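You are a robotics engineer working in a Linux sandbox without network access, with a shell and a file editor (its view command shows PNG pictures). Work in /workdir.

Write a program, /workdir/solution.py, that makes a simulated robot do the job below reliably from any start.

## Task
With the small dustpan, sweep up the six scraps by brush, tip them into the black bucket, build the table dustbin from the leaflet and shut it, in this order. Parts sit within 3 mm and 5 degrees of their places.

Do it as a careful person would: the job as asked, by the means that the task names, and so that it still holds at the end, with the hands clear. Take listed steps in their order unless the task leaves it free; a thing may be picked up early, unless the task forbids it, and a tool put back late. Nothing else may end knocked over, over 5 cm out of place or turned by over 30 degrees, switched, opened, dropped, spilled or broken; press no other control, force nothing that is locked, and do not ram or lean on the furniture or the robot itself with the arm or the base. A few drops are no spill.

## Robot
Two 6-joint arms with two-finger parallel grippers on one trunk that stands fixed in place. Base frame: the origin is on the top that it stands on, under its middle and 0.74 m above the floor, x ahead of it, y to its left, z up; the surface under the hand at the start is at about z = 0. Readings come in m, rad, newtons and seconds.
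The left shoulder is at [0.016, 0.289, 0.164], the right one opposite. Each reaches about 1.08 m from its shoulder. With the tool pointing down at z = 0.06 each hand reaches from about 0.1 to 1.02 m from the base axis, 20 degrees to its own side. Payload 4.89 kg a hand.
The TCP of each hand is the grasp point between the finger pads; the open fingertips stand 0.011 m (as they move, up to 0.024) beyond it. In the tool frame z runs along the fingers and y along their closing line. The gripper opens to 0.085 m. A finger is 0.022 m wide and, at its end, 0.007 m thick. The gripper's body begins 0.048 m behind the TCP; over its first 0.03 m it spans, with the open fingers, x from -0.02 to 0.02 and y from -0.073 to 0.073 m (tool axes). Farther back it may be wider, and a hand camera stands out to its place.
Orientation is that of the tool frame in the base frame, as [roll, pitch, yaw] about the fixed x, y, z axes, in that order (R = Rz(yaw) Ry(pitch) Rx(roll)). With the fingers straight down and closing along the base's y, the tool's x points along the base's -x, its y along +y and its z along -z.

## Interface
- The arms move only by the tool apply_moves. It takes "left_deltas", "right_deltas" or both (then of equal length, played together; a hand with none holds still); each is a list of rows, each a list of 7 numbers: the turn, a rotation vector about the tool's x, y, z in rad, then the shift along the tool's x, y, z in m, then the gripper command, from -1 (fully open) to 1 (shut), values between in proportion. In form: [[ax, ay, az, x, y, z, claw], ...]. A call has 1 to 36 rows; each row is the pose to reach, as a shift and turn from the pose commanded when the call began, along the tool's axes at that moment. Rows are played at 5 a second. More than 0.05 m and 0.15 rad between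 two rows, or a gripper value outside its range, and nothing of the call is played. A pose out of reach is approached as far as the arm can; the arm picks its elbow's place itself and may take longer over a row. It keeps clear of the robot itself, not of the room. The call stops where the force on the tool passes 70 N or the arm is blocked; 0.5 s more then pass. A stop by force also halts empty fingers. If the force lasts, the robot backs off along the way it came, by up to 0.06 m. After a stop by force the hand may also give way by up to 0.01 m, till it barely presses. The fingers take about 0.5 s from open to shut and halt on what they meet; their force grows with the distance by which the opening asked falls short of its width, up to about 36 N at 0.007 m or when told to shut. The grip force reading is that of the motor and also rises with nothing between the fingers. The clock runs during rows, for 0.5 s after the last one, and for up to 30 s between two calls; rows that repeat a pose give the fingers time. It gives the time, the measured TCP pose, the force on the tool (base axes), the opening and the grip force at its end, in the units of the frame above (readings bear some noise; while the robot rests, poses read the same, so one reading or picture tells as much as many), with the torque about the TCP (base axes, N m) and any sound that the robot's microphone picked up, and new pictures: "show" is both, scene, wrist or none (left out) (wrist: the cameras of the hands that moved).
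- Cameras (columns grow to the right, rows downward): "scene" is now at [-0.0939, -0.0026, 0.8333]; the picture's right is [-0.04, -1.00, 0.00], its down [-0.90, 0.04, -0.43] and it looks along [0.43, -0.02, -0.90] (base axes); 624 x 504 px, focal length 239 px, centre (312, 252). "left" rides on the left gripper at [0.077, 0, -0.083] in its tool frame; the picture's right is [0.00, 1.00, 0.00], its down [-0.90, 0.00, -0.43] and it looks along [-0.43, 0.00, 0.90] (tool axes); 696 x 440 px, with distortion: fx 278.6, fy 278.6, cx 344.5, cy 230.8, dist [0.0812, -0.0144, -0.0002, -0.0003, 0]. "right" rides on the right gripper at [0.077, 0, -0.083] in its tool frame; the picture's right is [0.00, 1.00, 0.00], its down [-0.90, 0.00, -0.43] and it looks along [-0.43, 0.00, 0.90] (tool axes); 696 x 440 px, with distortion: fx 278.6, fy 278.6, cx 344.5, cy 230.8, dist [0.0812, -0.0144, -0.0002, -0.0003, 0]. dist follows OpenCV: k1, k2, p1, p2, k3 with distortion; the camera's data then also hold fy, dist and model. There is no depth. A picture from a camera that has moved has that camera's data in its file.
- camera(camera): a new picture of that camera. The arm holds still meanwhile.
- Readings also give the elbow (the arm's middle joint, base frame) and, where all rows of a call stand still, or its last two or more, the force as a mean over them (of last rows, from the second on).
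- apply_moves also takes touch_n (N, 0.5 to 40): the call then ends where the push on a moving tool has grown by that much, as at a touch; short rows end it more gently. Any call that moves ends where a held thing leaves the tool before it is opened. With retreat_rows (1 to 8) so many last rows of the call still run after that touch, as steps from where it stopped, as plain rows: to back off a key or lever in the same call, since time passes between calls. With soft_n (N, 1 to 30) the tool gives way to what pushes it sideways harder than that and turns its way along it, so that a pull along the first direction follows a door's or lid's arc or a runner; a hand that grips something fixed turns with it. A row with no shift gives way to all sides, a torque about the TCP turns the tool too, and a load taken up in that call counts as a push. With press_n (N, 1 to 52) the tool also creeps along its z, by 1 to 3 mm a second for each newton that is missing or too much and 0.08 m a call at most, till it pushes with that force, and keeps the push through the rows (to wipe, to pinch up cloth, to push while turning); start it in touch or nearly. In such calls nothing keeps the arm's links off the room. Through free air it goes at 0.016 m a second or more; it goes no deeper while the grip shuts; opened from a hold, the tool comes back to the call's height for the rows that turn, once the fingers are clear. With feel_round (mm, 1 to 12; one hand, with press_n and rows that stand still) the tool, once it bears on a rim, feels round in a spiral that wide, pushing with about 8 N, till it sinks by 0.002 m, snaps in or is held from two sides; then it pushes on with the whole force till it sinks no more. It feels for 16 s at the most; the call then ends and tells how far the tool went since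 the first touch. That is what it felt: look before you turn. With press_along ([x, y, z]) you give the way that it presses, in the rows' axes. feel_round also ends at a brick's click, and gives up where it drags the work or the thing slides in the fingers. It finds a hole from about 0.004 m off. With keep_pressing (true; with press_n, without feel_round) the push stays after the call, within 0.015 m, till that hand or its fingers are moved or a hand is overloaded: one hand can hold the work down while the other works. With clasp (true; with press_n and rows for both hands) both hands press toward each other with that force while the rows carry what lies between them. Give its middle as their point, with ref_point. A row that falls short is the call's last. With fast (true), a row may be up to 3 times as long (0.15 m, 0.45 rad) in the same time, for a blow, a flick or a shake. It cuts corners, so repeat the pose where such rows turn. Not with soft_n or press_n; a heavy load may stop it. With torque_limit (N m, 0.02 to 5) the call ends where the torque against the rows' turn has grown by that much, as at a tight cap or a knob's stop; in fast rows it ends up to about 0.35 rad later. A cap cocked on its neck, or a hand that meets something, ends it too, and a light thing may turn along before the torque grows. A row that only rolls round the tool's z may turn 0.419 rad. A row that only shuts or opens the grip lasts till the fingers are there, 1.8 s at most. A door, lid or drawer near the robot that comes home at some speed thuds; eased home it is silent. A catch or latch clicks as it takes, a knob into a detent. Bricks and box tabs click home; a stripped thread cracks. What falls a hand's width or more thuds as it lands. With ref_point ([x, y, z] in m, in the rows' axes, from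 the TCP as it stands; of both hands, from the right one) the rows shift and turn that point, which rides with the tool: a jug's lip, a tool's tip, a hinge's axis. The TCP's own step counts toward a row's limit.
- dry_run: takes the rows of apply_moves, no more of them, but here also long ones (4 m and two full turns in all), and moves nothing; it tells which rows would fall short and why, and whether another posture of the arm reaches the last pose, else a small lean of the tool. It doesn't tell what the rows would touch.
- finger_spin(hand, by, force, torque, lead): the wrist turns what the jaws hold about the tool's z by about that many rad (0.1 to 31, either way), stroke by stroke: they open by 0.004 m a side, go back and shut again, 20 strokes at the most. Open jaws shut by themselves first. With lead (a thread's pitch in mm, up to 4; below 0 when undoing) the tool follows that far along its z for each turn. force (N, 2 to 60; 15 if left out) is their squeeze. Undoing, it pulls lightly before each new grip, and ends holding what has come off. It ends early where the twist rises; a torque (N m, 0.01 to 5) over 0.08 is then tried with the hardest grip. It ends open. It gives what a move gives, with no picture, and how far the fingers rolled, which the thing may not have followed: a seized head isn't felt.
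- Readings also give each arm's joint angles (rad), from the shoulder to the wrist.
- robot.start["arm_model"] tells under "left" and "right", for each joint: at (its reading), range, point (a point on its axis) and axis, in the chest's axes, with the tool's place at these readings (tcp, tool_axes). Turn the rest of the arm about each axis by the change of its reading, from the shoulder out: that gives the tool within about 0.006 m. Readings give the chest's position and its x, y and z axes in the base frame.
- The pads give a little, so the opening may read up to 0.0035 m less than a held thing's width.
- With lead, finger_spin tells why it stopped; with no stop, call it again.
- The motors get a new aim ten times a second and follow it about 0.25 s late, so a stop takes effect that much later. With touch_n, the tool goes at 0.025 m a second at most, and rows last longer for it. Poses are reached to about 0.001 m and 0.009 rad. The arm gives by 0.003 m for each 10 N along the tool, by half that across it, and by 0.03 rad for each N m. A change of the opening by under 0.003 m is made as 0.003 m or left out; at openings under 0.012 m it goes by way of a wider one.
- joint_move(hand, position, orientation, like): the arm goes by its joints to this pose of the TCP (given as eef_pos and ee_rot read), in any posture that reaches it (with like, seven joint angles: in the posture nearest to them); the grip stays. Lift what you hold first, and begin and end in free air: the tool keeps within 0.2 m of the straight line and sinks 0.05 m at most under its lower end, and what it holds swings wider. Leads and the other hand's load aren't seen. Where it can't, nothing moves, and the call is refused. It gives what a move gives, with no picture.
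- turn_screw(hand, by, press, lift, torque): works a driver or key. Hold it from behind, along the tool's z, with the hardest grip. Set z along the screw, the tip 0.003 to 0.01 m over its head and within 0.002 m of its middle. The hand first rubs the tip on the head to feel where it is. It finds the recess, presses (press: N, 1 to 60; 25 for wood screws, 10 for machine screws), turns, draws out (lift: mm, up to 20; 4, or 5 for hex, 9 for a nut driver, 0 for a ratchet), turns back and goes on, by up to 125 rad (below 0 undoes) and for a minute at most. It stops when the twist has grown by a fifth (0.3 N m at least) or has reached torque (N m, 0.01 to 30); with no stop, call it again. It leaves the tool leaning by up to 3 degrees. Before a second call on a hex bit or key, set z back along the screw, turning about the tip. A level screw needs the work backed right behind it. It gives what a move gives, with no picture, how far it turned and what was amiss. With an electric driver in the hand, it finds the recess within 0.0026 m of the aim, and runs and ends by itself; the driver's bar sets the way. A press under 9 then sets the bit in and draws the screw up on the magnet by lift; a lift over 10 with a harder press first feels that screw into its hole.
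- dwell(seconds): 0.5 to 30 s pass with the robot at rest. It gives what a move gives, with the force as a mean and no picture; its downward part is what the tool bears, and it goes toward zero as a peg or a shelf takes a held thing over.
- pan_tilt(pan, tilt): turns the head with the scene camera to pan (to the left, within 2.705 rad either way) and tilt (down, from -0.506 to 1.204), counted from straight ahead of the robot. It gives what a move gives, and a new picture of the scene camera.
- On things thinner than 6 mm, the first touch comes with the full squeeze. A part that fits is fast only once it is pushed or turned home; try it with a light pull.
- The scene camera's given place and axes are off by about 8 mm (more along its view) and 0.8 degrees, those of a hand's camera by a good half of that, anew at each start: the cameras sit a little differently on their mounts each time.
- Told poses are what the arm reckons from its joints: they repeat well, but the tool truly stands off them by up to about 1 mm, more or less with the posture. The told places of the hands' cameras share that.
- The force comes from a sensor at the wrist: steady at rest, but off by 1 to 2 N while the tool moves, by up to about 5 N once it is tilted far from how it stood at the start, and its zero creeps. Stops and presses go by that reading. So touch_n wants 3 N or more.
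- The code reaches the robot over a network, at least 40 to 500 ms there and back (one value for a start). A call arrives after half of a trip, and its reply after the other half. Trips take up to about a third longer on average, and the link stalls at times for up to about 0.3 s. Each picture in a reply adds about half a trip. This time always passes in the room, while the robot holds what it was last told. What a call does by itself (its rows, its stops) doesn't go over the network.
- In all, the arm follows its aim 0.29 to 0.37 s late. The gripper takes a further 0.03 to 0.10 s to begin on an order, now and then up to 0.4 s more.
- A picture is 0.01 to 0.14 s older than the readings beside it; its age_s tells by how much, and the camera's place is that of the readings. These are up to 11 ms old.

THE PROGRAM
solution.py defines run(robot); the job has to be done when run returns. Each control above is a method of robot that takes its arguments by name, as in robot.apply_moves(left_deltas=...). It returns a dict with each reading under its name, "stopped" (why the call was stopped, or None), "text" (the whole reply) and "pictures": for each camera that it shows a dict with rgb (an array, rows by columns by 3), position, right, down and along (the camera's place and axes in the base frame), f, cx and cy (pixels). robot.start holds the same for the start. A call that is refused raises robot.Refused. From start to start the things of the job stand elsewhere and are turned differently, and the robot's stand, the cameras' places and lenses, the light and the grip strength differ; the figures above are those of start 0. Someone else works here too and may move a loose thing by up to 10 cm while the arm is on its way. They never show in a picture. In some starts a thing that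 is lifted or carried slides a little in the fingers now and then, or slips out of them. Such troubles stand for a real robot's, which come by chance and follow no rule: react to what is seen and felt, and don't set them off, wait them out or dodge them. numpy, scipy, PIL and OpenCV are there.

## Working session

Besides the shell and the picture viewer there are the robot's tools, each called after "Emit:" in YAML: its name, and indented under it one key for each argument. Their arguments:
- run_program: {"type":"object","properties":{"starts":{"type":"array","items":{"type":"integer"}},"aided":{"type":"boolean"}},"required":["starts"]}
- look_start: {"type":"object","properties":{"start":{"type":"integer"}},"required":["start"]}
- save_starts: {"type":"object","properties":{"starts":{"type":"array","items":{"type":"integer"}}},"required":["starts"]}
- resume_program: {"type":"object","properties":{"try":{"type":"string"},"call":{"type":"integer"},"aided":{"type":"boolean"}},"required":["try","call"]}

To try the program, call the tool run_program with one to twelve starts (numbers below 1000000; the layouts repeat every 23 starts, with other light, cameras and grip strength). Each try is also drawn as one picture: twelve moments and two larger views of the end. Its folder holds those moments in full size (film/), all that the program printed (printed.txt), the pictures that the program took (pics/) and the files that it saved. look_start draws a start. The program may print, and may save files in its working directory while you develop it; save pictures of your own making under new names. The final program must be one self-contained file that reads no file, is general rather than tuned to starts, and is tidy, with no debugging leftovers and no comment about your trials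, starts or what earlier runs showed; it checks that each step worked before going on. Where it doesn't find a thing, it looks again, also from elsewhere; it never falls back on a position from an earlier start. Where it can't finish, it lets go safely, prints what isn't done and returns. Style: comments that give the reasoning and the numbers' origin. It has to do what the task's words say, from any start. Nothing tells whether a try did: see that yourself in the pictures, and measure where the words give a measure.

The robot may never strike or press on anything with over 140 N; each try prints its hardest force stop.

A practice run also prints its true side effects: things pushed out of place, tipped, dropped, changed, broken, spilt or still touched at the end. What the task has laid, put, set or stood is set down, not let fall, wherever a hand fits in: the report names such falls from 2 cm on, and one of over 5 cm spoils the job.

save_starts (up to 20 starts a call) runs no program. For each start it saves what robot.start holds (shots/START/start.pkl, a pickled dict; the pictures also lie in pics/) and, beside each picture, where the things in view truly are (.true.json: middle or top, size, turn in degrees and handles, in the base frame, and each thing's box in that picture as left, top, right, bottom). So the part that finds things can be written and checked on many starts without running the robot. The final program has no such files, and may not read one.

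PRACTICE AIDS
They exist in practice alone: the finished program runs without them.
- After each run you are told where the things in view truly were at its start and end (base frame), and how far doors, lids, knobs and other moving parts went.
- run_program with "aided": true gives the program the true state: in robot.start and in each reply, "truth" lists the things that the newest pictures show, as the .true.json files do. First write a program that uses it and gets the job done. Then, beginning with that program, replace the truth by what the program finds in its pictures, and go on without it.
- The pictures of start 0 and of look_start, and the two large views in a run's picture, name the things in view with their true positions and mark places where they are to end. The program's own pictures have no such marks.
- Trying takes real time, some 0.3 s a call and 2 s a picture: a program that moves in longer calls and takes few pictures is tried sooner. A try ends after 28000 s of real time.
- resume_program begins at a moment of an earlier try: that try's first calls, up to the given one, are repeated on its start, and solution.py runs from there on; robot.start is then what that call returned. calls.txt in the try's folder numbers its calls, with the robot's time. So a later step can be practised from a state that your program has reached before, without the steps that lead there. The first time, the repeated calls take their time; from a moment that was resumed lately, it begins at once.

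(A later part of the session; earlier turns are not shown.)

```bash
cd /workdir && cat src/40*.py src/41*.py src/56*.py src/60*.py
```

```text
# ---------------------------------------------------------------------------------------
# Shapes. One model of each thing serves both to keep clear of it and to find it in pictures.
# ---------------------------------------------------------------------------------------

class Prism:
    """A prism over a rounded rectangle, given in mm; with a wall it is a tube, and with a taper
    its foot is set in by that much. Its role is "solid", "plain" (a solid whose edges are given
    apart) or "recess" (only its upper rim counts)."""

    def __init__(self, wide, deep, low, high, x=0, y=0, corner=0, wall=0, taper=0, frame=np.eye(4), role="solid"):
        self.frame = frame @ shift(x * MM, y * MM, (low + high) / 2 * MM)
        self.half = np.array([wide, deep, high - low]) * MM / 2
        self.corner, self.wall, self.taper, self.role = corner * MM, wall * MM, taper * MM, role

    def outline(self, inset, step):
        """Points round the section, and the outward normals there."""
        radius, (a, b) = max(self.corner - inset, 0), self.half[:2] - inset
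        points, normals = [], []
        for quarter in range(4):
            c, s = math.cos(quarter * math.pi / 2), math.sin(quarter * math.pi / 2)
            side = spread(2 * (b - radius), step) * 2 * (b - radius) - (b - radius)
            arc = spread(radius * math.pi / 2, step) * math.pi / 2
            normal = np.array([(1, 0)] * len(side) + [(math.cos(t), math.sin(t)) for t in arc]).reshape(-1, 2)
            centre = np.array([(a - radius, t) for t in side] + [(a - radius, b - radius)] * len(arc)).reshape(-1, 2)
            spin = np.array([[c, s, 0], [-s, c, 0]])
            points.append((centre + radius * normal) @ spin)
            normals.append(normal @ spin)
            a, b = b, a
        return np.concatenate(points), np.concatenate(normals)

    def skin(self, step):
        """Points on the sides, with the corners among them."""
        rings = []
        for z in np.linspace(-1, 1, 2 + int(self.half[2] / 0.015)):
            inset = self.taper * (1 - z) / 2
            reach = self.half[:2] - inset - (1 - math.sqrt(0.5)) * max(self.corner - inset, 0)
            corners = [(x * reach[0], y * reach[1], 0) for x in (-1, 1) for y in (-1, 1)]
            rings.append(np.concatenate([self.outline(inset, step)[0], corners]) + z * self.half[2] * UP)
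        return apply(self.frame, np.concatenate(rings))

    def edges(self, step):
        """Rows of a point, the edge's direction, a point that must be in free air for the
        edge to exist, and a normal if the edge is only the outline of a rounded corner."""
        rows = []
        for inset, out in ((0, 1), (self.wall, -1))[:2 if self.wall else 1]:
            for end in (1,) if self.role == "recess" else (1, -1):
                points, normals = self.outline(inset + self.taper * (end < 0), step)
                rim = points + end * self.half[2] * UP
                free = rim + (MM * UP if self.role == "recess" else 0.7 * MM * out * normals - 0.3 * MM * end * UP)
                rows.append(np.hstack([rim, np.cross(UP, normals), free, 0 * rim]))
        rounded = self.corner > 2 * MM
        for angle in np.arange(4, 360, 8) * DEG if rounded else np.arange(45, 360, 90) * DEG:
            normal = np.array([math.cos(angle), math.sin(angle), 0])
            top = np.sign(normal) * (self.half - self.corner) + self.corner * normal + self.half[2] * UP
            rise = 2 * self.half[2] * UP + self.taper * normal
            facing = rounded * np.cross(np.cross(UP, normal), rise) / norm(rise)
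            for part in spread(2 * self.half[2], step) if self.role != "recess" else ():
                point = top - part * rise
                rows.append(np.concatenate([point, rise / norm(rise), point + 0.7 * MM * normal, facing])[None])
        rows = np.concatenate(rows).reshape(-1, 4, 3) @ self.frame[:3, :3].T
        rows[:, ::2] += self.frame[:3, 3]
        return rows


def spread(length, step):
    """Even fractions along a length, about a step apart."""
    count = round(length / step)
    return (np.arange(count) + 0.5) / max(count, 1)


class Shape:
    """A union of prisms. Strokes are further edges, as lists of corner points in mm."""

    def __init__(self, prisms, strokes=(), step=0.004):
        solids = [prism for prism in prisms if prism.role != "recess"]
        into = inverse(np.array([prism.frame for prism in solids]))
        self.axes = into[:, :3, :3].transpose(2, 1, 0).reshape(3, -1).astype("f4")
        self.origins = into[:, :3, 3].T.astype("f4")
        self.half = np.array([prism.half for prism in solids], "f4").T
        self.corner = np.array([prism.corner for prism in solids], "f4")
        self.wall = np.array([prism.wall or 9.0 for prism in solids], "f4")
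        self.slope = np.array([prism.taper / prism.half[2] / 2 for prism in solids], "f4")
        self.footprints = [prism.skin(min(2 * step, 0.012)) for prism in solids]
        rows = [prism.edges(step) for prism in prisms if prism.role != "plain"]
        for stroke in strokes:
            for a, b in itertools.pairwise(np.array(stroke, float) * MM):
                rows += [[(a + t * (b - a), (b - a) / norm(b - a), UP, 0 * UP)] for t in spread(norm(b - a), step)]
        rows = np.concatenate(rows) if rows else np.zeros((0, 4, 3))
        self.points, self.tangents, _, self.normals = rows[self.distance(rows[:, 2]) > 0].transpose(1, 0, 2)
        self.skin = np.concatenate(self.footprints)
        both = np.concatenate([self.skin, self.points])
        self.low, self.high = both.min(0), both.max(0)
        self.middle = (self.low + self.high) / 2
        self.radius = norm(both - self.middle).max() + 0.003

    def distance(self, points):
        """Signed distance of points, given in the shape's frame."""
        local = (points.astype("f4") @ self.axes).reshape(len(points), 3, len(self.wall)) + self.origins
        x, y, z = (np.abs(local) - self.half).transpose(1, 0, 2)
        inset = self.slope * np.clip(self.half[2] - local[:, 2], 0, 2 * self.half[2])
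        across = outside(x + self.corner, y + self.corner) - self.corner + inset
        return outside(np.maximum(across, -self.wall - across), z).min(1)


def outside(a, b):
    """Signed distance from the corner a <= 0, b <= 0."""
    return np.sqrt(np.maximum(a, 0) ** 2 + np.maximum(b, 0) ** 2) + np.minimum(np.maximum(a, b), 0)


def mirrored(stroke):
    return [stroke, [(-x, y, z) for x, y, z in stroke]]


# The parts, measured in close pictures. Each has its origin in the middle of its foot.
POCKET = 38.25      # from the plinth's middle to that of a roll's pocket, in mm
PLINTH = Shape([Prism(130, 110, 0, 12, corner=22), Prism(120, 100, 12, 22, corner=17, wall=4, taper=-1),
                Prism(112, 80, 12, 20.5, role="recess"), Prism(30, 30, 12, 20.5, corner=15, role="recess"),
                Prism(49, 80, 12, 20.5, role="plain")]
               + [prism for side in (-1, 1) for prism in (
                   Prism(27.5, 62, 12, 20.5, x=side * POCKET, role="recess"),
                   Prism(112, 9, 12, 20.5, y=side * 35.5, role="plain"), Prism(4, 80, 12, 20.5, x=side * 54, role="plain"))])
LYING = shift(z=0.0125) @ turn(x=math.pi / 2)
ROLL = Shape([Prism(25, 25, -30, 30, corner=12.5, frame=LYING),
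              Prism(25, 25, -12, 12, corner=12.5, frame=LYING)], step=0.002)
POD = Shape([Prism(28, 28, 0, 24, corner=14, taper=2)], step=0.002)
SHELL = Shape([Prism(130, 110, 0, 138, corner=22, wall=3), Prism(137, 117, 124, 128, corner=25, wall=4),
               Prism(126, 106, 30, 34, corner=20, wall=12)], step=0.006)
BUCKET = Shape([Prism(118, 98, 0, 114, corner=17, wall=3, taper=5), Prism(106, 86, 0, 3, corner=10, role="plain"),
                Prism(104, 84, 0, 3, corner=9, role="recess")], step=0.006)
HOOP = Shape([Prism(128.5, 108.5, 0, 12, corner=22, wall=4.2)])
# The collar's hinge is on its +y side. The tenons are named after the clips that go on them,
# as the leaflet's view from the front has them; a clip's +x points away from the bin.
TENONS = {"hook": flat(-0.084, 0, math.pi), "comb": flat(0.084, 0, 0), "label": flat(0, -0.076, -math.pi / 2)}
COLLAR = Shape([Prism(138, 118, 0, 26, corner=25, wall=3), Prism(134, 114, 26, 30, corner=23, wall=13, taper=-2)]
               + [Prism(26, 35, 2, 5, x=-4, frame=frame) for frame in TENONS.values()]
               + [Prism(3.5, 16, 5, 20.5, taper=-1, frame=frame) for frame in TENONS.values()]
               + [Prism(12, 8, 30, 36, x=x, y=54, role="plain") for x in (-36, 36)])
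HINGE = shift(0, 0.054, 0.032)
LID_OPEN = 95.5 * DEG
LID = Shape([Prism(124, 101, -2, 1, y=-52.5, corner=18), Prism(36, 18, -2, 1, y=-112)], step=0.006)
CLIP = [Prism(14, 30, 0, 22), Prism(8.5, 20, -1, 0, frame=turn(x=math.pi), role="recess")]     # with its slot
COMB = Shape(CLIP + [Prism(15, 2.8, 13.5, 21.5, x=14.5, y=y) for y in np.linspace(-13.5, 13.5, 6)], step=0.002)
HOOK = Shape(CLIP + [Prism(17, 5, 13.5, 17, x=15.5, y=y) for y in (-11, 11)]
             + [Prism(4, 5, 17, 24, x=22, y=y) for y in (-11, 11)], step=0.002)
LABEL = Shape(CLIP + [Prism(2.6, 42, 2, 22, x=8.3)], [[(-7, -15, 16.5), (-7, 15, 16.5)]], step=0.002)
# The dustpan's origin is the middle of its lip, and its handle points along +y.
SLOPE = shift(0, 0.055, 0.034) @ turn(x=math.atan2(28, 52))
PAN = Shape([Prism(110, 81, 0, 3, y=60.5, role="plain"), Prism(110, 3, 0, 40, y=99.5, role="plain"),
             Prism(110, 20, -0.5, 0, y=10.5, frame=turn(x=0.14), role="plain"), Prism(17.5, 68, 25.5, 38, y=135, corner=2)]
            + [prism for x in (-53.5, 53.5) for prism in (
                Prism(3, 46, 0, 35, x=x, y=78, role="plain"), Prism(3, 27, 0, 20, x=x, y=42, role="plain"),
                Prism(3, 57, -6, 0, x=x, y=-28.5, frame=SLOPE, role="plain"))],
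            mirrored([(0, 0, 0), (55, 0, 0), (55, 101, 0), (0, 101, 0)])
            + mirrored([(55, 3, 6), (55, 55, 34), (55, 101, 40), (0, 101, 40)])
            + mirrored([(52, 3, 6), (52, 55, 34), (52, 98, 40), (0, 98, 40)])
            + mirrored([(0, 20, 3), (52, 20, 3), (52, 98, 3), (0, 98, 3)])
            + mirrored([(55, 101, 0), (55, 101, 40)]))
BRUSH = Shape([Prism(84, 33.5, 31, 53, corner=4), Prism(77, 28, 0, 31, taper=1)], step=0.003)
SCRAP = Shape([Prism(22, 22, 0, 13, corner=11)])
# The table has walls 20 mm behind its far and left edges.
TABLE = Shape([Prism(800, 1300, -20, 0, role="recess"), Prism(200, 1600, 0, 1000, x=515, role="plain"),
               Prism(1200, 200, 0, 1000, y=765, role="plain")], step=0.012)
# The leaflet stands like a tent, with its printed side toward -x.
LEAFLET = Shape([Prism(20, 420, -280, 0, x=side * -10, frame=shift(z=0.265) @ turn(y=-side * 0.345), role="plain")
                 for side in (-1, 1)] + [Prism(204, 440, -3, -2, role="plain")],
                [[(-96, -210, 0), (-96, 210, 0), (0, 210, 265), (0, -210, 265), (-96, -210, 0)]], step=0.008)


def gripper_shape(gap):
    """What the hand's own camera sees of the fingers: the pads and the links behind them."""
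    tip, face = tip_reach(gap) / MM, gap / 2 / MM
    return Shape([Prism(wide, deep, tip - back, tip - front, y=side * (face + off + deep / 2), role="plain")
                  for side in (-1, 1) for wide, deep, back, front, off in
                  ((23, 8.5, 39, -0.5, -0.3), (18, 12, 45, 4, 4), (30, 22, 70, 30, 3), (42, 50, 100, 42, 6))])


# ---------------------------------------------------------------------------------------
# Grasps.
# ---------------------------------------------------------------------------------------

# The tool's pose in the thing's frame, the width between the pads, the opening with which the
# hand comes, and a cost: 0 for a grasp as good as can be, about 1 for a poor one.
Grasp = collections.namedtuple("Grasp", "pose width opening cost")
LEANS = np.array([0, -15, 15, -30, 30, -45, 45]) * DEG


def pinches(place, heading, width, depths, leans=LEANS, cost=0.0, slant=0.0):
    """Grasps from above at a place (mm), closing along the y of a frame turned by the heading.
    The fingertips go beyond the place by one of the depths (mm, the best first), and the hand
    leans about its closing line. Slant is the lean of the pinched wall itself."""
    frame = shift(*np.array(place) * MM) @ turn(z=heading) @ turn(x=slant) @ DOWN
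    return [Grasp(frame @ turn(y=lean) @ turn(z=flip) @ shift(z=depth * MM - tip_reach(width * MM)), width * MM,
                  (width + 2 * play) * MM, cost + 0.15 * rank + 0.3 * (play < 5))
            for rank, depth in enumerate(depths) for lean in leans for flip in (0, math.pi) for play in (6, 3.5)]


def wall_pinches(wide, deep, top, width, depths, offsets=(0,), **more):
    """Pinches of each wall of a tube, whose walls' middles lie wide and deep apart. The thing's
    weight twists a pinch that is off the middle of a wall."""
    return [grasp for quarter in range(4) for offset in offsets
            for grasp in pinches(apply(turn(z=quarter * math.pi / 2), (offset, (deep, wide)[quarter % 2] / 2, top)),
                                 quarter * math.pi / 2, width, depths, cost=abs(offset) / 150 + 0.1 * (quarter % 2), **more)]


def all_round(middle, width, frame=np.eye(4), cost=0.0, depths=(7, 2, -3), offsets=(0, -4, 4)):
    """Pinches across the y of a frame, from every side: for small things, which may lie anyhow."""
    return [grasp._replace(pose=shift(*np.array(middle) * MM) @ frame @ turn(y=angle) @ grasp.pose)
            for angle in np.arange(0, 360, 15) * DEG for offset in offsets
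            for grasp in pinches((offset, 0, 0), 0, width, depths, leans=(0,), cost=cost + abs(offset) / 30)]


def fitting(grasps, *things):
    """The grasps in which the hand, open or shut, presses into the things with nothing but its pads' faces."""
    poses = np.array([grasp.pose for grasp in grasps])
    fine = np.ones(len(grasps), bool)
    for gaps, spare in (([grasp.opening for grasp in grasps], 1.5 * MM), ([grasp.width for grasp in grasps], -0.8 * MM)):
        for back in (0, 0.012, 0.03) if spare > 0 else (0,):
            room = distance_to(things, carried(poses @ shift(z=-back), hand_balls(gaps)), 0.05) - HAND[:, 5]
            fine &= room.min(1) > spare
    return list(itertools.compress(grasps, fine))


@functools.cache
def grasps_of(name):
    """The widths are those that the fingers read on the parts."""
    across_x, across_z = turn(z=math.pi / 2), turn(x=math.pi / 2)
    thing = Thing(name, KINDS[name].shape, np.eye(4))
    if name == "collar":      # by a wall and the ledge above it, beside the tenons
        return fitting(wall_pinches(123, 103, 30, 15, (20, 15), (0, -24, 24, -30, 30)), thing, open_lid())
    if name in TENONS:
        # On the bin a finger has no room behind the label, whose plate is wider than its body.
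        by_plate = all_round((7, 0, 12), 42, depths=(7, 3), offsets=(0,)) if name == "label" else []
        thickness = 16.6 if name == "label" else 14
        return fitting(by_plate + all_round((0, 0, 11), 30) + all_round((thickness / 2 - 7, 0, 11), thickness, across_x, 0.4)
                       + all_round((0, 0, 11), 22, across_z, 0.2), thing)
    return fitting({
        # Between its pockets the plinth has a block, which is over its middle.
        "plinth": lambda: pinches((0, 0, 20.5), math.pi / 2, 49, (6.5, 4.5), LEANS[:5]),
        # In its pocket a roll stands out by little more than half, so it is best held by its ends.
        "roll": lambda: (all_round((0, 0, 12.5), 60, depths=(1, -2), offsets=(0,))
                         + all_round((0, 0, 12.5), 25, across_x, 0.5, depths=(5,), offsets=(0,))),
        "pod": lambda: [grasp for heading in np.arange(0, 180, 20) * DEG
                        for grasp in all_round((0, 0, 14), 28, turn(z=heading), depths=(2,), offsets=(0,))],
        # The shell's pinch takes in its flange; in the shell the bucket stands out by only 10 mm.
        "shell": lambda: wall_pinches(130.5, 110.5, 138, 6.5, (25,)),
        "bucket": lambda: wall_pinches(115, 95, 114, 3, (18, 8, 6), slant=-math.atan2(5, 114)),
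        "hoop": lambda: wall_pinches(124.3, 104.3, 12, 4.2, (6, 4), (0, -20, 20), leans=LEANS[:5]),
        # Where the pan's handle is out of reach, a wall will do; the fingers stay above the scraps.
        "pan": lambda: ([grasp for y in (120, 135) for grasp in pinches((0, y, 32), math.pi / 2, 17.5, (12,), cost=(y - 120) / 100)]
                        + [grasp for x in (-53.5, 53.5) for grasp in pinches((x, 76, 35), math.pi / 2, 3, (13,), cost=1.5)]),
        "brush": lambda: pinches((0, 0, 42), 0, 33.5, (10, 6)),
    }[name](), thing)


def open_lid():
    return Thing("lid", LID, HINGE @ turn(x=-LID_OPEN))


# ---------------------------------------------------------------------------------------
# Finding the way.
# ---------------------------------------------------------------------------------------

# Room that is kept free. A hand at work moves slowly and has just looked; under way it lags
# and cuts corners. The robot itself refuses to bring a hand within 35 mm of its own links.
WORK, TRANSIT, ARM_ROOM, OWN_ROOM, ARMS_APART = 0.0012, 0.012, 0.008, 0.038, 0.035
WAITING = {"right": shift(0.42, -0.40, 0.38) @ DOWN, "left": shift(0.45, 0.27, 0.38) @ DOWN}


def lean_of(poses):
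    """How far a tool leans from straight down."""
    return np.arccos(np.clip(-poses[..., 2, 2], -1, 1))


class Mover(Rig):
    """Moves the arms clear of the things, of the robot and of each other."""

    def __init__(self, robot):
        super().__init__(robot)
        self.things = []

    def others(self, *things):
        """All things but these and their riders."""
        group = [member for thing in things if thing for member in thing.group()]
        return [thing for thing in self.things if thing not in group]

    def load_points(self, hand):
        return apply(inverse(self.pose(hand)), self.load[hand].points()) if self.load[hand] else NO_LOAD

    def balls(self, hand, poses=None):
        """The figure of an arm with its present opening and load; by default, as it stands."""
        return figure(hand, self.pose(hand)[None] if poses is None else poses, self.gap(hand), self.load_points(hand))

    def slack(self, hand, poses, gaps, things, spare, load=NO_LOAD, other_arm=None):
        """By how much each tool pose (rows) keeps more than the room due, for each ball of the
        robot and each other limit (columns). The other arm counts by the balls given, or else
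        by its fixed column."""
        balls = figure(hand, poses, gaps, load)
        arm, hands, loads = balls[:, ARM_BALLS], balls[:, HAND_BALLS], balls[:, LOAD_BALLS]
        if other_arm is None:
            other_arm = self.balls(OTHER[hand])[0, COLUMN]

        def room(some, within):
            return np.minimum(distance_to(things, some[..., :3], within), some[..., 2]) - some[..., 3]

        # The balls round the gripper's body and links are rougher than those of the pads.
        rough = np.minimum(HAND[:, 5] - HAND[:, 5].min(), 0.003)
        return np.column_stack([
            room(arm, 0.085) - ARM_ROOM, room(hands, 0.06) - spare - rough, room(loads, 0.03) - spare,
            0.1 * joints(hand, poses)[1],
            ball_gaps(hands, balls[:, LOWER_ARM]) - OWN_ROOM, ball_gaps(hands, balls[:, FOREARM_BALLS]) - 0.015,
            ball_gaps(balls[:, WRIST_BALLS], balls[:, LOWER_ARM]) - 0.02, ball_gaps(loads, balls[:, :WRIST_BALLS.start]) - 0.015,
            ball_gaps(balls[:, ARM_BALLS.start:], MAST) - 0.015, ball_gaps(balls[:, ARM_BALLS.start:], other_arm) - ARMS_APART])

    def route(self, hand, start, goal, gap, things, load=NO_LOAD, other_arm=None):
        """Legs that lead from start to goal, or None. The hand rises no higher than it must, so
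        that a thing which slips out does not fall far."""
        def check(poses):
            return self.slack(hand, poses, gap, things, TRANSIT, load, other_arm)

        ends = np.stack([start, goal])
        tight = check(ends)
        if tight[1].min() < -TRANSIT - 0.002:
            return None

        def free(poses):
            # Where an end is in a tight spot, the room is won back as the hand gets away from it.
            away = [0.1 * norm(poses[:, :2, 3] - end[:2, 3]) + 0.01 * norm(rotvec(inverse(end) @ poses)) for end in ends]
            due = np.minimum(np.minimum(tight[0] + away[0][:, None], tight[1] + away[1][:, None]), 0) - 0.0007
            return (check(poses) >= due).all()

        def swung(a, b):
            for winding in (0, 1, -1):
                poses = swing(hand, a, b, winding)
                if joints(hand, poses)[1].min() > min(joints(hand, ends)[1].min(), 0) - 0.02 and free(poses[::4]) and free(poses):
                    return poses
            return None

        if apart(start, goal)[0] < 0.05 and apart(start, goal)[1] < 0.3 and free(line(start, goal, 0.008)):
            return [line(start, goal)]
        tops = [[start], [goal]]
        for height in np.arange(min(start[2, 3], goal[2, 3]), 0.48, 0.03):
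            for top in tops:
                if top[-1][2, 3] < height < top[-1][2, 3] + 0.031 and free(line(top[-1], raised(top[-1], height), 0.01)):
                    top.append(raised(top[-1], height))
            a, b = tops[0][-1], tops[1][-1]
            if height < max(a[2, 3], b[2, 3]) + 1e-6 and (across := swung(a, b)) is not None:
                return [line(start, a), across, line(b, goal)]
        return self.detour(hand, tops, check, swung)

    def detour(self, hand, tops, check, swung):
        """Legs by way of a third pose, drawn at random; tops are the poses above the start and
        the goal that can be reached straight up."""
        start, goal = tops[0][0], tops[1][0]
        vias = np.array([shift(*RANDOM.uniform((0.1, -0.65, 0.2), (0.65, 0.65, 0.5)) - end[:3, 3]) @ end for end in (start, goal) * 150])
        vias[:, :3, :3] = Rotation.from_rotvec(RANDOM.uniform(-2, 2, (len(vias), 1)) * UP).as_matrix() @ vias[:, :3, :3]
        vias = vias[joints(hand, vias)[1] > 0.1]
        vias = vias[check(vias).min(1) > 0]
        for via in vias[np.argsort(norm(vias[:, :3, 3] - start[:3, 3]) + norm(vias[:, :3, 3] - goal[:3, 3]))][:25]:
            a, b = ([pose for pose in top if pose[2, 3] <= via[2, 3] or pose is top[0]][-1] for top in tops)
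            if (there := swung(a, via)) is not None and (back := swung(via, b)) is not None:
                return [line(start, a), there, back, line(b, goal)]
        return None

    def parkings(self, hand, busy):
        """Poses, the nearest first, in which this arm is clear of the things and of these balls."""
        here, side = self.pose(hand), MIRROR[hand]
        poses = [raised(here, height) for height in (0.25, 0.35)]
        for bearing, reach, height in itertools.product(np.arange(-140, 70, 20) * DEG, (0.3, 0.42, 0.55), (0.25, 0.38, 0.5)):
            place = (SHOULDER * (1, 1, 0) + (reach * math.cos(bearing), reach * math.sin(bearing), height)) * side
            if self.load[hand]:
                poses += [shift(*place) @ turn(z=yaw) @ shift(*-here[:3, 3]) @ here for yaw in (-1, 0, 1)]
            else:
                poses.append(shift(*place) @ turn(z=bearing * side[1]) @ DOWN)
        poses = np.array(poses)
        poses = poses[joints(hand, poses)[1] > 0]
        poses = poses[self.slack(hand, poses, self.gap(hand), self.others(self.load[hand]), TRANSIT, self.load_points(hand),
                                 self.balls(OTHER[hand])[0]).min(1) > 0]
        gaps = np.array([ball_gaps(balls, busy) for balls in self.balls(hand, poses)[:, ARM_BALLS.start:]])
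        # An arm that waits on its own side is least likely to be in the way again.
        cost = 0.5 * norm(poses[:, :3, 3] - here[:3, 3]) + norm(poses[:, :3, 3] - WAITING[hand][:3, 3]) - 3 * np.minimum(gaps, 0.15)
        return [poses[i] for i in np.argsort(cost) if gaps[i] > ARMS_APART]

    def in_the_way(self, hand, busy):
        return ball_gaps(self.balls(hand)[0, ARM_BALLS.start:], busy) < ARMS_APART

    def my_route(self, hand, goal, other_arm=None):
        return self.route(hand, self.pose(hand), goal, self.gap(hand), self.others(self.load[hand]), self.load_points(hand), other_arm)

    def run_legs(self, hand, legs):
        for leg in legs:
            if max(apart(self.pose(hand), leg[-1])) > 0.002 or len(leg) > 1:
                self.follow(hand, leg, 0.6 if self.load[hand] else 1.0)

    def make_way(self, hand, busy):
        """Legs that take this arm out of the space of these balls: each way that there is."""
        if not self.in_the_way(hand, busy):
            yield [self.pose(hand)[None]]
        for pose in self.parkings(hand, busy)[:5]:
            if legs := self.my_route(hand, pose, self.balls(OTHER[hand])[0]):
                yield legs

    def plan(self, hand, goal, work):
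        """Legs on which the other arm makes way, and legs for this hand to its goal; or None.
        Best is if the other arm is clear of the shortest route, and not only of the work."""
        other = OTHER[hand]
        if legs := self.my_route(hand, goal):
            for aside in self.make_way(other, np.concatenate([work, thinned(self.balls(hand, np.concatenate(legs)))])):
                return aside, legs
            for aside in itertools.islice(self.make_way(other, work), 3):
                if legs := self.my_route(hand, goal, self.balls(other, aside[-1][-1:])[0]):
                    return aside, legs
        return None

    def travel(self, hand, goal, then=(), sight=np.zeros((0, 4), "f4"), other_stays=False):
        """Takes a hand to a pose. The other arm first makes way, also for the poses that this
        hand takes then and for the balls round a line of sight, unless it is to stay."""
        if other_stays:
            plan = [], self.my_route(hand, goal, self.balls(OTHER[hand])[0])
        else:
            work = np.concatenate([thinned(self.balls(hand, np.array([goal, *then]))), sight])
            plan = self.plan(hand, goal, work)
            if not plan:
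                # The arms may hem each other in, so that this one has to withdraw to its own side first.
                middle = np.array([(x, 0.1 * MIRROR[hand][1], z, 0.2) for x in (0.1, 0.3, 0.5) for z in (0, 0.25, 0.5)], "f4")
                self.run_legs(hand, next(self.make_way(hand, middle), []))
                plan = self.plan(hand, goal, work)
        if not plan or not plan[1]:
            raise NoWay(f"the {hand} hand finds no way to {goal[:3, 3].round(2)}")
        self.run_legs(OTHER[hand], plan[0])
        self.run_legs(hand, plan[1])


def thinned(balls):
    """One list of the balls of several figures, with one ball left of all that nearly coincide."""
    balls = balls[:, ARM_BALLS.start:].reshape(-1, 4)
    balls = balls[np.argsort(-balls[:, 3], kind="stable")]
    return balls[np.unique(np.rint(balls[:, :3] / 0.02), axis=0, return_index=True)[1]] + np.float32((0, 0, 0, 0.008))
```

```bash
cd /workdir && cat src/62*.py; cat src/90*.py; cat dev/x_log.py
```

```text
# ---------------------------------------------------------------------------------------
# Looking.
# ---------------------------------------------------------------------------------------

# The first pictures: the camera's place, its heading and its lean from straight down (degrees).
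# The hands stay above the 0.27 m of the leaflet, and the arms' low shoulders swing little.
SURVEY = {"right": [(0.30, -0.36, 0.42, 0, 10), (0.36, -0.10, 0.40, 0, 45), (0.36, -0.20, 0.42, 80, 20),
                    (0.42, -0.08, 0.42, 160, 15), (0.30, 0.05, 0.40, -80, 20), (0.22, -0.12, 0.36, 0, 5)],
          "left": [(0.32, 0.24, 0.42, 0, 10), (0.36, 0.10, 0.40, 0, 45), (0.36, 0.20, 0.42, -80, 20),
                   (0.42, 0.12, 0.42, -160, 15), (0.32, 0.14, 0.42, 80, 25), (0.22, 0.08, 0.40, 0, 5)]}
WHOLE_TABLE = ((0.3, 0), (1.1, 1.8), 0.003)
# Shares of a thing's edges met in a picture: a right pose has 0.4 to 0.9, a wrong one up to
# 0.35 after a search, and about 0.1 where the thing is gone.
SURE, FOUND, THERE, GONE = 0.45, 0.38, 0.28, 0.14
ON_TABLE = (0.004, 0.004, 0, 0, 0, 0.07)      # the doubt about a thing that was seen from afar


def camera_pose(picture):
    pose = shift(*picture["position"])
    pose[:3, :3] = Rotation.from_matrix(np.column_stack([picture[axis] for axis in ("right", "down", "along")])).as_matrix()
    return pose


class Watcher(Mover):
    """Finds the things with the hands' cameras, and notices when one is no longer in its place."""

    def __init__(self, robot):
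        super().__init__(robot)
        self.mount = {hand: inverse(self.pose(hand)) @ camera_pose(robot.start["pictures"][hand]) for hand in HANDS}
        self.mount_error = {hand: np.eye(4) for hand in HANDS}
        self.table = None
        self.missing = []      # things that have to be looked for before they are touched
        self.inspected = []    # clips of which it is known which way up they lie

    def lose(self, thing):
        if thing not in self.missing:
            self.missing.append(thing)
        if thing in self.inspected:
            self.inspected.remove(thing)

    def named(self, name):
        return next(thing for thing in self.things if thing.name == name)

    def in_sight(self, *without):
        """The things that may hide others."""
        return self.others(self.table, *without)

    def camera_at(self, hand, x, y, z, heading, lean):
        """The tool pose that puts its camera at a place, leaning from straight down toward the heading."""
        return flat(x, y, heading, z) @ turn(y=-lean) @ DOWN @ turn(z=math.pi / 2) @ inverse(self.mount[hand])

    def look(self, hand):
        picture = self.robot.camera(camera=hand)["pictures"][hand]
        told = camera_pose(picture)
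        fingers = Thing("fingers", gripper_shape(self.gap(hand)), told @ inverse(self.mount[hand]))
        body = np.concatenate([MAST, self.balls(hand)[0, :WRIST_BALLS.start], self.balls(OTHER[hand])[0, :LOAD_BALLS.start]])
        view = View(picture, told @ self.mount_error[hand], fingers, body)
        if not self.load[hand]:
            self.review(view)
        return view

    def review(self, view):
        """Notes the loose things that a picture should show well and does not."""
        for thing in self.others(*self.load.values(), *self.missing):
            if thing.loose and norm(thing.middle() - view.camera[:3, 3]) < 0.4:
                pose = thing.pose.copy()
                share, count = fit(thing, [view], self.in_sight(), ON_TABLE, rounds=1)
                thing.put(pose)
                if share < GONE and count > 0.2 * len(thing.shape.points):
                    self.lose(thing)

    def follow_up(self, thing, views, doubt, frame=None):
        """Corrects a thing's pose by new pictures. Returns whether they show it near where it was."""
        pose = thing.pose.copy()
        if fit(thing, views, self.in_sight(), doubt, frame)[0] >= THERE:
            return True
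        thing.put(pose)
        return False

    def look_at(self, point, distance, count=2, leans=(20, 35, 50)):
        """Pictures of a point, taken by the empty hands from sides as different as can be."""
        options = []
        for hand in HANDS:
            if not self.load[hand]:
                sides = list(itertools.product(np.arange(0, 360, 20) * DEG, np.array(leans) * DEG, distance + np.array([0, 0.07, 0.15])))
                rays = np.array([(math.cos(h) * math.sin(t), math.sin(h) * math.sin(t), -math.cos(t)) for h, t, _ in sides])
                eyes = point - np.array(sides)[:, 2:] * rays
                poses = np.array([self.camera_at(hand, *eye, *side[:2]) for eye, side in zip(eyes, sides)])
                for i in np.flatnonzero(self.slack(hand, poses, FULL_GAP, self.others(*self.load.values()), TRANSIT).min(1) > 0):
                    sight = np.array([(*(point + part * (eyes[i] - point)), 0.01) for part in np.linspace(0.3, 1, 6)], "f4")
                    own = np.concatenate([MAST, figure(hand, poses[i:i + 1], FULL_GAP)[0, :WRIST_BALLS.start]])
                    blocked = hidden(sight[:1, :3] * 0.5 + point * 0.5, eyes[i], self.in_sight(*self.load.values()))[0]
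                    cost = 4 * sides[i][2] + 0.8 * norm(eyes[i] - SHOULDER * MIRROR[hand]) + 2 * blocked
                    if not shaded(point[None], eyes[i], own + (0, 0, 0, 0.02))[0]:
                        options.append((cost, hand, poses[i], rays[i], sight))
        views, taken, last = [], [], None
        for _ in range(count + 8):
            if len(views) == count or not options:
                break
            costs = [cost + 0.15 * apart(pose, self.pose(hand))[1] + 0.3 * (last == OTHER[hand])
                     - 1.5 * min([norm(ray - other) for other in taken], default=0) for cost, hand, pose, ray, _ in options]
            _, hand, pose, ray, sight = options.pop(int(np.argmin(costs)))
            try:
                self.travel(hand, pose, sight=sight)
            except NoWay:
                options = [option for option in options if option[1] != hand or apart(option[2], pose)[0] > 0.1]
                continue
            taken.append(ray)
            self.grip(hand, FULL_GAP)
            views.append(self.look(hand))
            last = hand
        return views

    def scan(self):
        """Pictures that cover the whole table."""
        spots = apply(self.table.pose, [(x, y, 0) for y in (-0.48, -0.2, 0.1, 0.42) for x in (-0.15, 0.15)])
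        return [view for spot in spots for view in self.look_at(spot, 0.38, 1, (10, 25, 40))]

    def survey(self):
        """Calibrates the cameras and finds all things. Until then, the back of the table counts as taken."""
        self.things = [Thing("unseen", Shape([Prism(400, 1600, 0, 270, x=760)]), np.eye(4))]
        for hand in HANDS:
            self.glide(hand, raised(self.pose(hand), 0.34), 1.0)
        for hand in HANDS:
            self.travel(hand, WAITING[hand], other_stays=True)
        views = []
        for hand, places in SURVEY.items():
            own = []
            for x, y, z, heading, lean in places:
                self.travel(hand, self.camera_at(hand, x, y, z, heading * DEG, lean * DEG), other_stays=True)
                own.append(self.look(hand))
            self.travel(hand, WAITING[hand], other_stays=True)
            self.mount_error[hand] = mount_error(own)
            for view in own:
                view.camera = view.camera @ self.mount_error[hand]
            views += own
        self.take_stock(Chart(views, *WHOLE_TABLE))
        return views

    def take_stock(self, chart):
        self.table = Thing("table", TABLE, chart.places(TABLE, np.eye(4), np.arange(-6, 6.1, 0.5) * DEG, 1)[0][1])
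        leaflet = Thing("leaflet", LEAFLET, chart.places(LEAFLET, np.eye(4), np.arange(-15, 16) * DEG, 1)[0][1])
        self.things = [self.table, leaflet]
        for name, kind in KINDS.items():
            for _ in range(2 if name == "roll" else 1):
                thing = Thing(name, kind.shape, shift(z=-1))
                if name == "collar":
                    thing.riders.append(open_lid())
                    thing.riders[0].move(thing.pose)
                if locate(thing, chart, self.in_sight())[0] < SURE:
                    self.missing.append(thing)
                self.things += thing.group()

    def find(self, thing):
        """Looks for a thing round its last known place and, failing that, all over the table."""
        for wide in (False, True, True):
            if wide:
                locate(thing, Chart(self.scan(), *WHOLE_TABLE), self.in_sight(thing))
            spot, pose = thing.middle() * (1, 1, 0), thing.pose.copy()
            views = self.look_at(spot + 0.02 * UP, 0.3, 3, (15, 30, 45))
            if views and locate(thing, Chart(views, spot[:2], 0.45, 0.003), self.in_sight(thing))[0] >= FOUND:
                self.missing = [other for other in self.missing if other is not thing]
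                return
            thing.put(pose)
        raise Trouble(f"the {thing.name} is nowhere to be seen")

    def inspect(self, thing):
        """Which way up a clip lies shows only from near by and from several sides."""
        views = self.look_at(thing.middle(), 0.17, 3, (35, 50))
        pose = thing.pose.copy()
        if not views or locate(thing, Chart(views, thing.middle()[:2], 0.16, 0.002), self.in_sight(thing))[0] < FOUND:
            thing.put(pose)
            self.lose(thing)
            raise Trouble(f"the {thing.name} is not where it was")
        self.inspected.append(thing)

    def catch_up(self):
        """Finds again whatever has gone from its place."""
        for thing in list(self.missing):
            self.find(thing)


def steps_of(job):
    return {"find the things": job.survey,
            "sweep the scraps into the bucket": job.sweep,
            "lay the plinth": lambda: job.persist(lambda _: job.lay_plinth()),
            "lay the rolls in": job.lay_rolls,
            "lay the pod in": job.lay_pod,
            "click the shell on": job.fit_shell,
            "hang the bucket in": job.hang_bucket,
            "lay the hoop on": job.lay_hoop,
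            "click the collar on": job.fit_collar,
            **{f"click the {name} on": functools.partial(job.fit_clip, name) for name in TENONS},
            "shut the lid": lambda: job.persist(job.shut_lid, 3),
            "put the tools back": job.tidy_up}


def run(robot):
    job = Builder(robot)
    steps = steps_of(job)
    try:
        for what, step in list(steps.items()):
            step()
            del steps[what]
    except (Trouble, Stuck) as trouble:
        print(f"Stopped: {trouble}. Not done: {'; '.join(steps)}.")
    job.stand_clear()
# ---- development wrapper: logging, snapshots, resume ----
import time as _time, pickle as _pickle, os as _os, traceback as _tb, json as _json
_LOG=open('log.txt','w',buffering=1); _S=dict(calls=0,depth=0,t=0.0,truth={},t0=_time.time(),pics=0)
def L(*a): print(f"[{_S['calls']:4d} {_S['t']:5.0f}]"+' '*_S['depth'],*a,file=_LOG)
_print=print
def print(*a,**k):
    if 'file' not in k: L('PRINT',*a)
    _print(*a,**k)
class _Proxy:
    def __init__(s,r): s.r=r; s.start=r.start; s.Refused=r.Refused
    def __getattr__(s,n):
        f=getattr(s.r,n)
        def g(**k):
            _S['calls']+=1; out=f(**k); _S['t']=out.get('t',_S['t']) or _S['t']
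            if n=='camera':
                _S['pics']+=1
                _S['truth']=out.get('truth') or []
            if out.get('stopped') and 'as much as was asked' not in out['stopped']: L('STOPPED',out['stopped'][:200])
            _S['text']=out.get('text',''); _S['last']=k
            if out.get('heard'): L('HEARD',out['heard'])
            if 'press_n' in k: L('press',k['press_n'],*[f"{h} z{out[h+'_eef_pos'][2]:.4f} F{np.round(out[h+'_force'],0)}" for h in HANDS])
            return out
        return g
_TN={'bin plinth':'plinth','bin shell':'shell','black bucket':'bucket','liner hoop':'hoop','lid collar':'collar','small dustpan':'pan','hand brush':'brush','small bag roll':'roll','charcoal pod':'pod','brush comb':'comb','brush hook':'hook','label clip':'label'}
def P(p): return f"({p[0,3]*1000:.1f} {p[1,3]*1000:.1f} {p[2,3]*1000:.1f} y{yaw_of(p)/DEG:.0f} t{tilt_of(p)/DEG:.1f})"
def _true(thing):
    c=[t for t in _S['truth'] if _TN.get(t['name'])==thing.name]
    if not c: return ''
    pts=np.concatenate([apply(t.pose,t.shape.skin) for t in (thing.group() if thing.name=='collar' else [thing])])
    t=min(c,key=lambda t:norm(np.array(t['centre'])-thing.middle()))
    return f" | true-mid {np.round((np.array(t['centre'])-thing.middle())*1000,0)} y{t['yaw']} t{t['tilt']}"
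def _d(a):
    if isinstance(a,Thing): return a.name
    if isinstance(a,Way): return f"<{a.hand} w{a.grasp.width*1000:.0f} c{a.cost:.2f} at{np.round(a.grasp.pose[:3,3]*1000)} lean{lean_of(a.track.poses[-1]@a.grasp.pose)/DEG:.0f}>"
    if isinstance(a,Track): return 'to'+P(a.poses[-1])
    if isinstance(a,np.ndarray): return P(a) if a.shape==(4,4) else str(np.round(a,3)) if a.size<5 else ''
    if isinstance(a,(str,int,float,bool,np.bool_)): return str(round(a,3) if isinstance(a,float) else a)
    return ''
def _wrap(cls,name,after=None,quiet=False):
    f=getattr(cls,name)
    def g(self,*a,**k):
        if not quiet: L(name,*filter(None,map(_d,a))); _S['depth']+=1
        try: r=f(self,*a,**k)
        except Exception as e:
            if not getattr(e,'logged',0): e.logged=1; L('RAISE',type(e).__name__,e,'in',name); 'short' in str(e) and L('TEXT',[l[:200] for l in _S['text'].split('\n') if 'row' in l or 'reach' in l],*[f"{h} {P(self.pose(h))} q{np.round(self.reading[h+'_joint angles'],2)}" for h in HANDS])
            raise
        finally:
            if not quiet: _S['depth']-=1
        if after: after(self,r,*a)
        return r
    setattr(cls,name,g)
_fit=fit; _last=[0,0]
def fit(*a,**k):
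    r=_fit(*a,**k); _last[:]=r; return r
_locate=locate
def locate(t,c,o):
    r=_locate(t,c,o); L('locate',t.name,np.round(r,2),P(t.pose),_true(t)); return r
_fu=Watcher.follow_up
def _follow_up(self,t,views,doubt,frame=None):
    b=t.pose.copy(); m=t.middle(); r=_fu(self,t,views,doubt,frame)
    L(f"fu {t.name} pic{_S['pics']} {'' if r else 'NOT '}{_last[0]:.2f}/{_last[1]} d{np.round((t.middle()-m)*1000,1)} {apart(b,t.pose)[1]/DEG:.1f}deg",P(t.pose),_true(t)); return r
Watcher.follow_up=_follow_up
for _n in 'survey find inspect lose scan'.split(): _wrap(Watcher,_n)
for _n in 'pick put bring put_aside put_back'.split(): _wrap(Handler,_n)
for _n in 'set_up brush_in tip'.split(): _wrap(Sweeper,_n)
for _n in 'seat press shut_lid'.split(): _wrap(Builder,_n)
_wrap(Sweeper,'stroke',lambda s,r,*a:L('stroke',r),True)
_FL=[]
def _floor(s,r,h,view):
    if s.load[h].name=='pan': _FL.append((_S['pics'],*floor_of(s.load[h],view))); _pickle.dump(_FL,open('floors.pkl','wb'))
_wrap(Handler,'check_load',_floor,True)
_wrap(Sweeper,'look_for_scraps',lambda s,r,*a:L('scraps pic',_S['pics'],[tuple(int(v) for v in np.round(apply(inverse(a[2].pose) if len(a)>2 else np.eye(4),x.pose[:3,3])[:2]*1000)) for x in s.scraps()]),True)
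_wrap(Builder,'choose_site',lambda s,r,*a:L('site',P(r[0]),[t.name for t in r[1]]),True)
_wrap(Rig,'feel',lambda s,r,h,goal,*a:L('feel',h,r,'left',np.round((goal-s.pose(h))[:3,3]*1000,1),'F',np.round(s.reading[h+'_force'],0)),True)
_wrap(Rig,'grip',lambda s,r,h,gap:gap==0 and s.grasp is not None and L('grip',h,round(r*1000,1)),True)
_wrap(Mover,'travel',None,True)
_SH={'leaflet':LEAFLET,'table':TABLE,'lid':LID,'scrap':SCRAP}
def _snap(job,step):
    T=job.things; ix=lambda ts:[T.index(t) for t in ts]
    tw=lambda t:(t.name,t.pose)
    _pickle.dump(dict(step=step,calls=_S['calls'],pics=_S['pics'],things=[(t.name,t.pose,t.loose,ix(t.riders)) for t in T],mount=job.mount,mount_error=job.mount_error,claw=job.claw,
        missing=ix(job.missing),inspected=ix(job.inspected),homes=[(T.index(t),p) for t,p in job.homes.items()],reserved={k:[tw(t) for t in v] for k,v in job.reserved.items() if isinstance(k,str)}),open(f'snap{step}.pkl','wb'))
def _restore(job,path):
    d=_pickle.load(open(path,'rb'))
    mk=lambda n,p:Thing(n,_SH[n] if n in _SH else KINDS[n].shape if n in KINDS else Shape([Prism(200,180,0,150)]),p)
    T=job.things=[mk(n,p) for n,p,_,_ in d['things']]
    for t,(_,_,loose,r) in zip(T,d['things']): t.loose=loose; t.riders=[T[i] for i in r]
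    job.table=job.named('table'); job.mount,job.mount_error,job.claw=d['mount'],d['mount_error'],d['claw']
    job.missing=[T[i] for i in d['missing']]; job.inspected=[T[i] for i in d['inspected']]; job.homes={T[i]:p for i,p in d['homes']}
    job.reserved={k:[mk(*t) for t in v] for k,v in d['reserved'].items()}; _S['calls']=d['calls']; _S['pics']=d['pics']
    return d['step']
def run(robot):
    cfg=_json.load(open('/workdir/dev/cfg.json')); px=_Proxy(robot)
    if cfg.get('snap'):
        px.start=dict(robot.start,pictures={h:dict(position=[0,0,0],right=[1,0,0],down=[0,1,0],along=[0,0,1]) for h in HANDS})
    job=Builder(px); first=_restore(job,cfg['snap']) if cfg.get('snap') else 0
    if cfg.get('exp'):
        try: exec(open(cfg['exp']).read(),dict(globals(),job=job,cfg=cfg))
        except Exception: L(_tb.format_exc())
        if not cfg.get('go'): return
    try:
        for i,(what,step) in enumerate(steps_of(job).items()):
            if i<first or i in cfg.get('skip',[]): continue
            if i>cfg.get('last',99): break
            if i: _snap(job,i)
            L(f'==== {i} {what} (real {_time.time()-_S["t0"]:.0f}s)'); step()
    except (Trouble,Stuck) as e: print('Stopped:',e)
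    except Exception: L(_tb.format_exc()); print('CRASH')
    job.stand_clear(); L(f'END real {_time.time()-_S["t0"]:.0f}s cpu {_time.process_time():.0f}')
```

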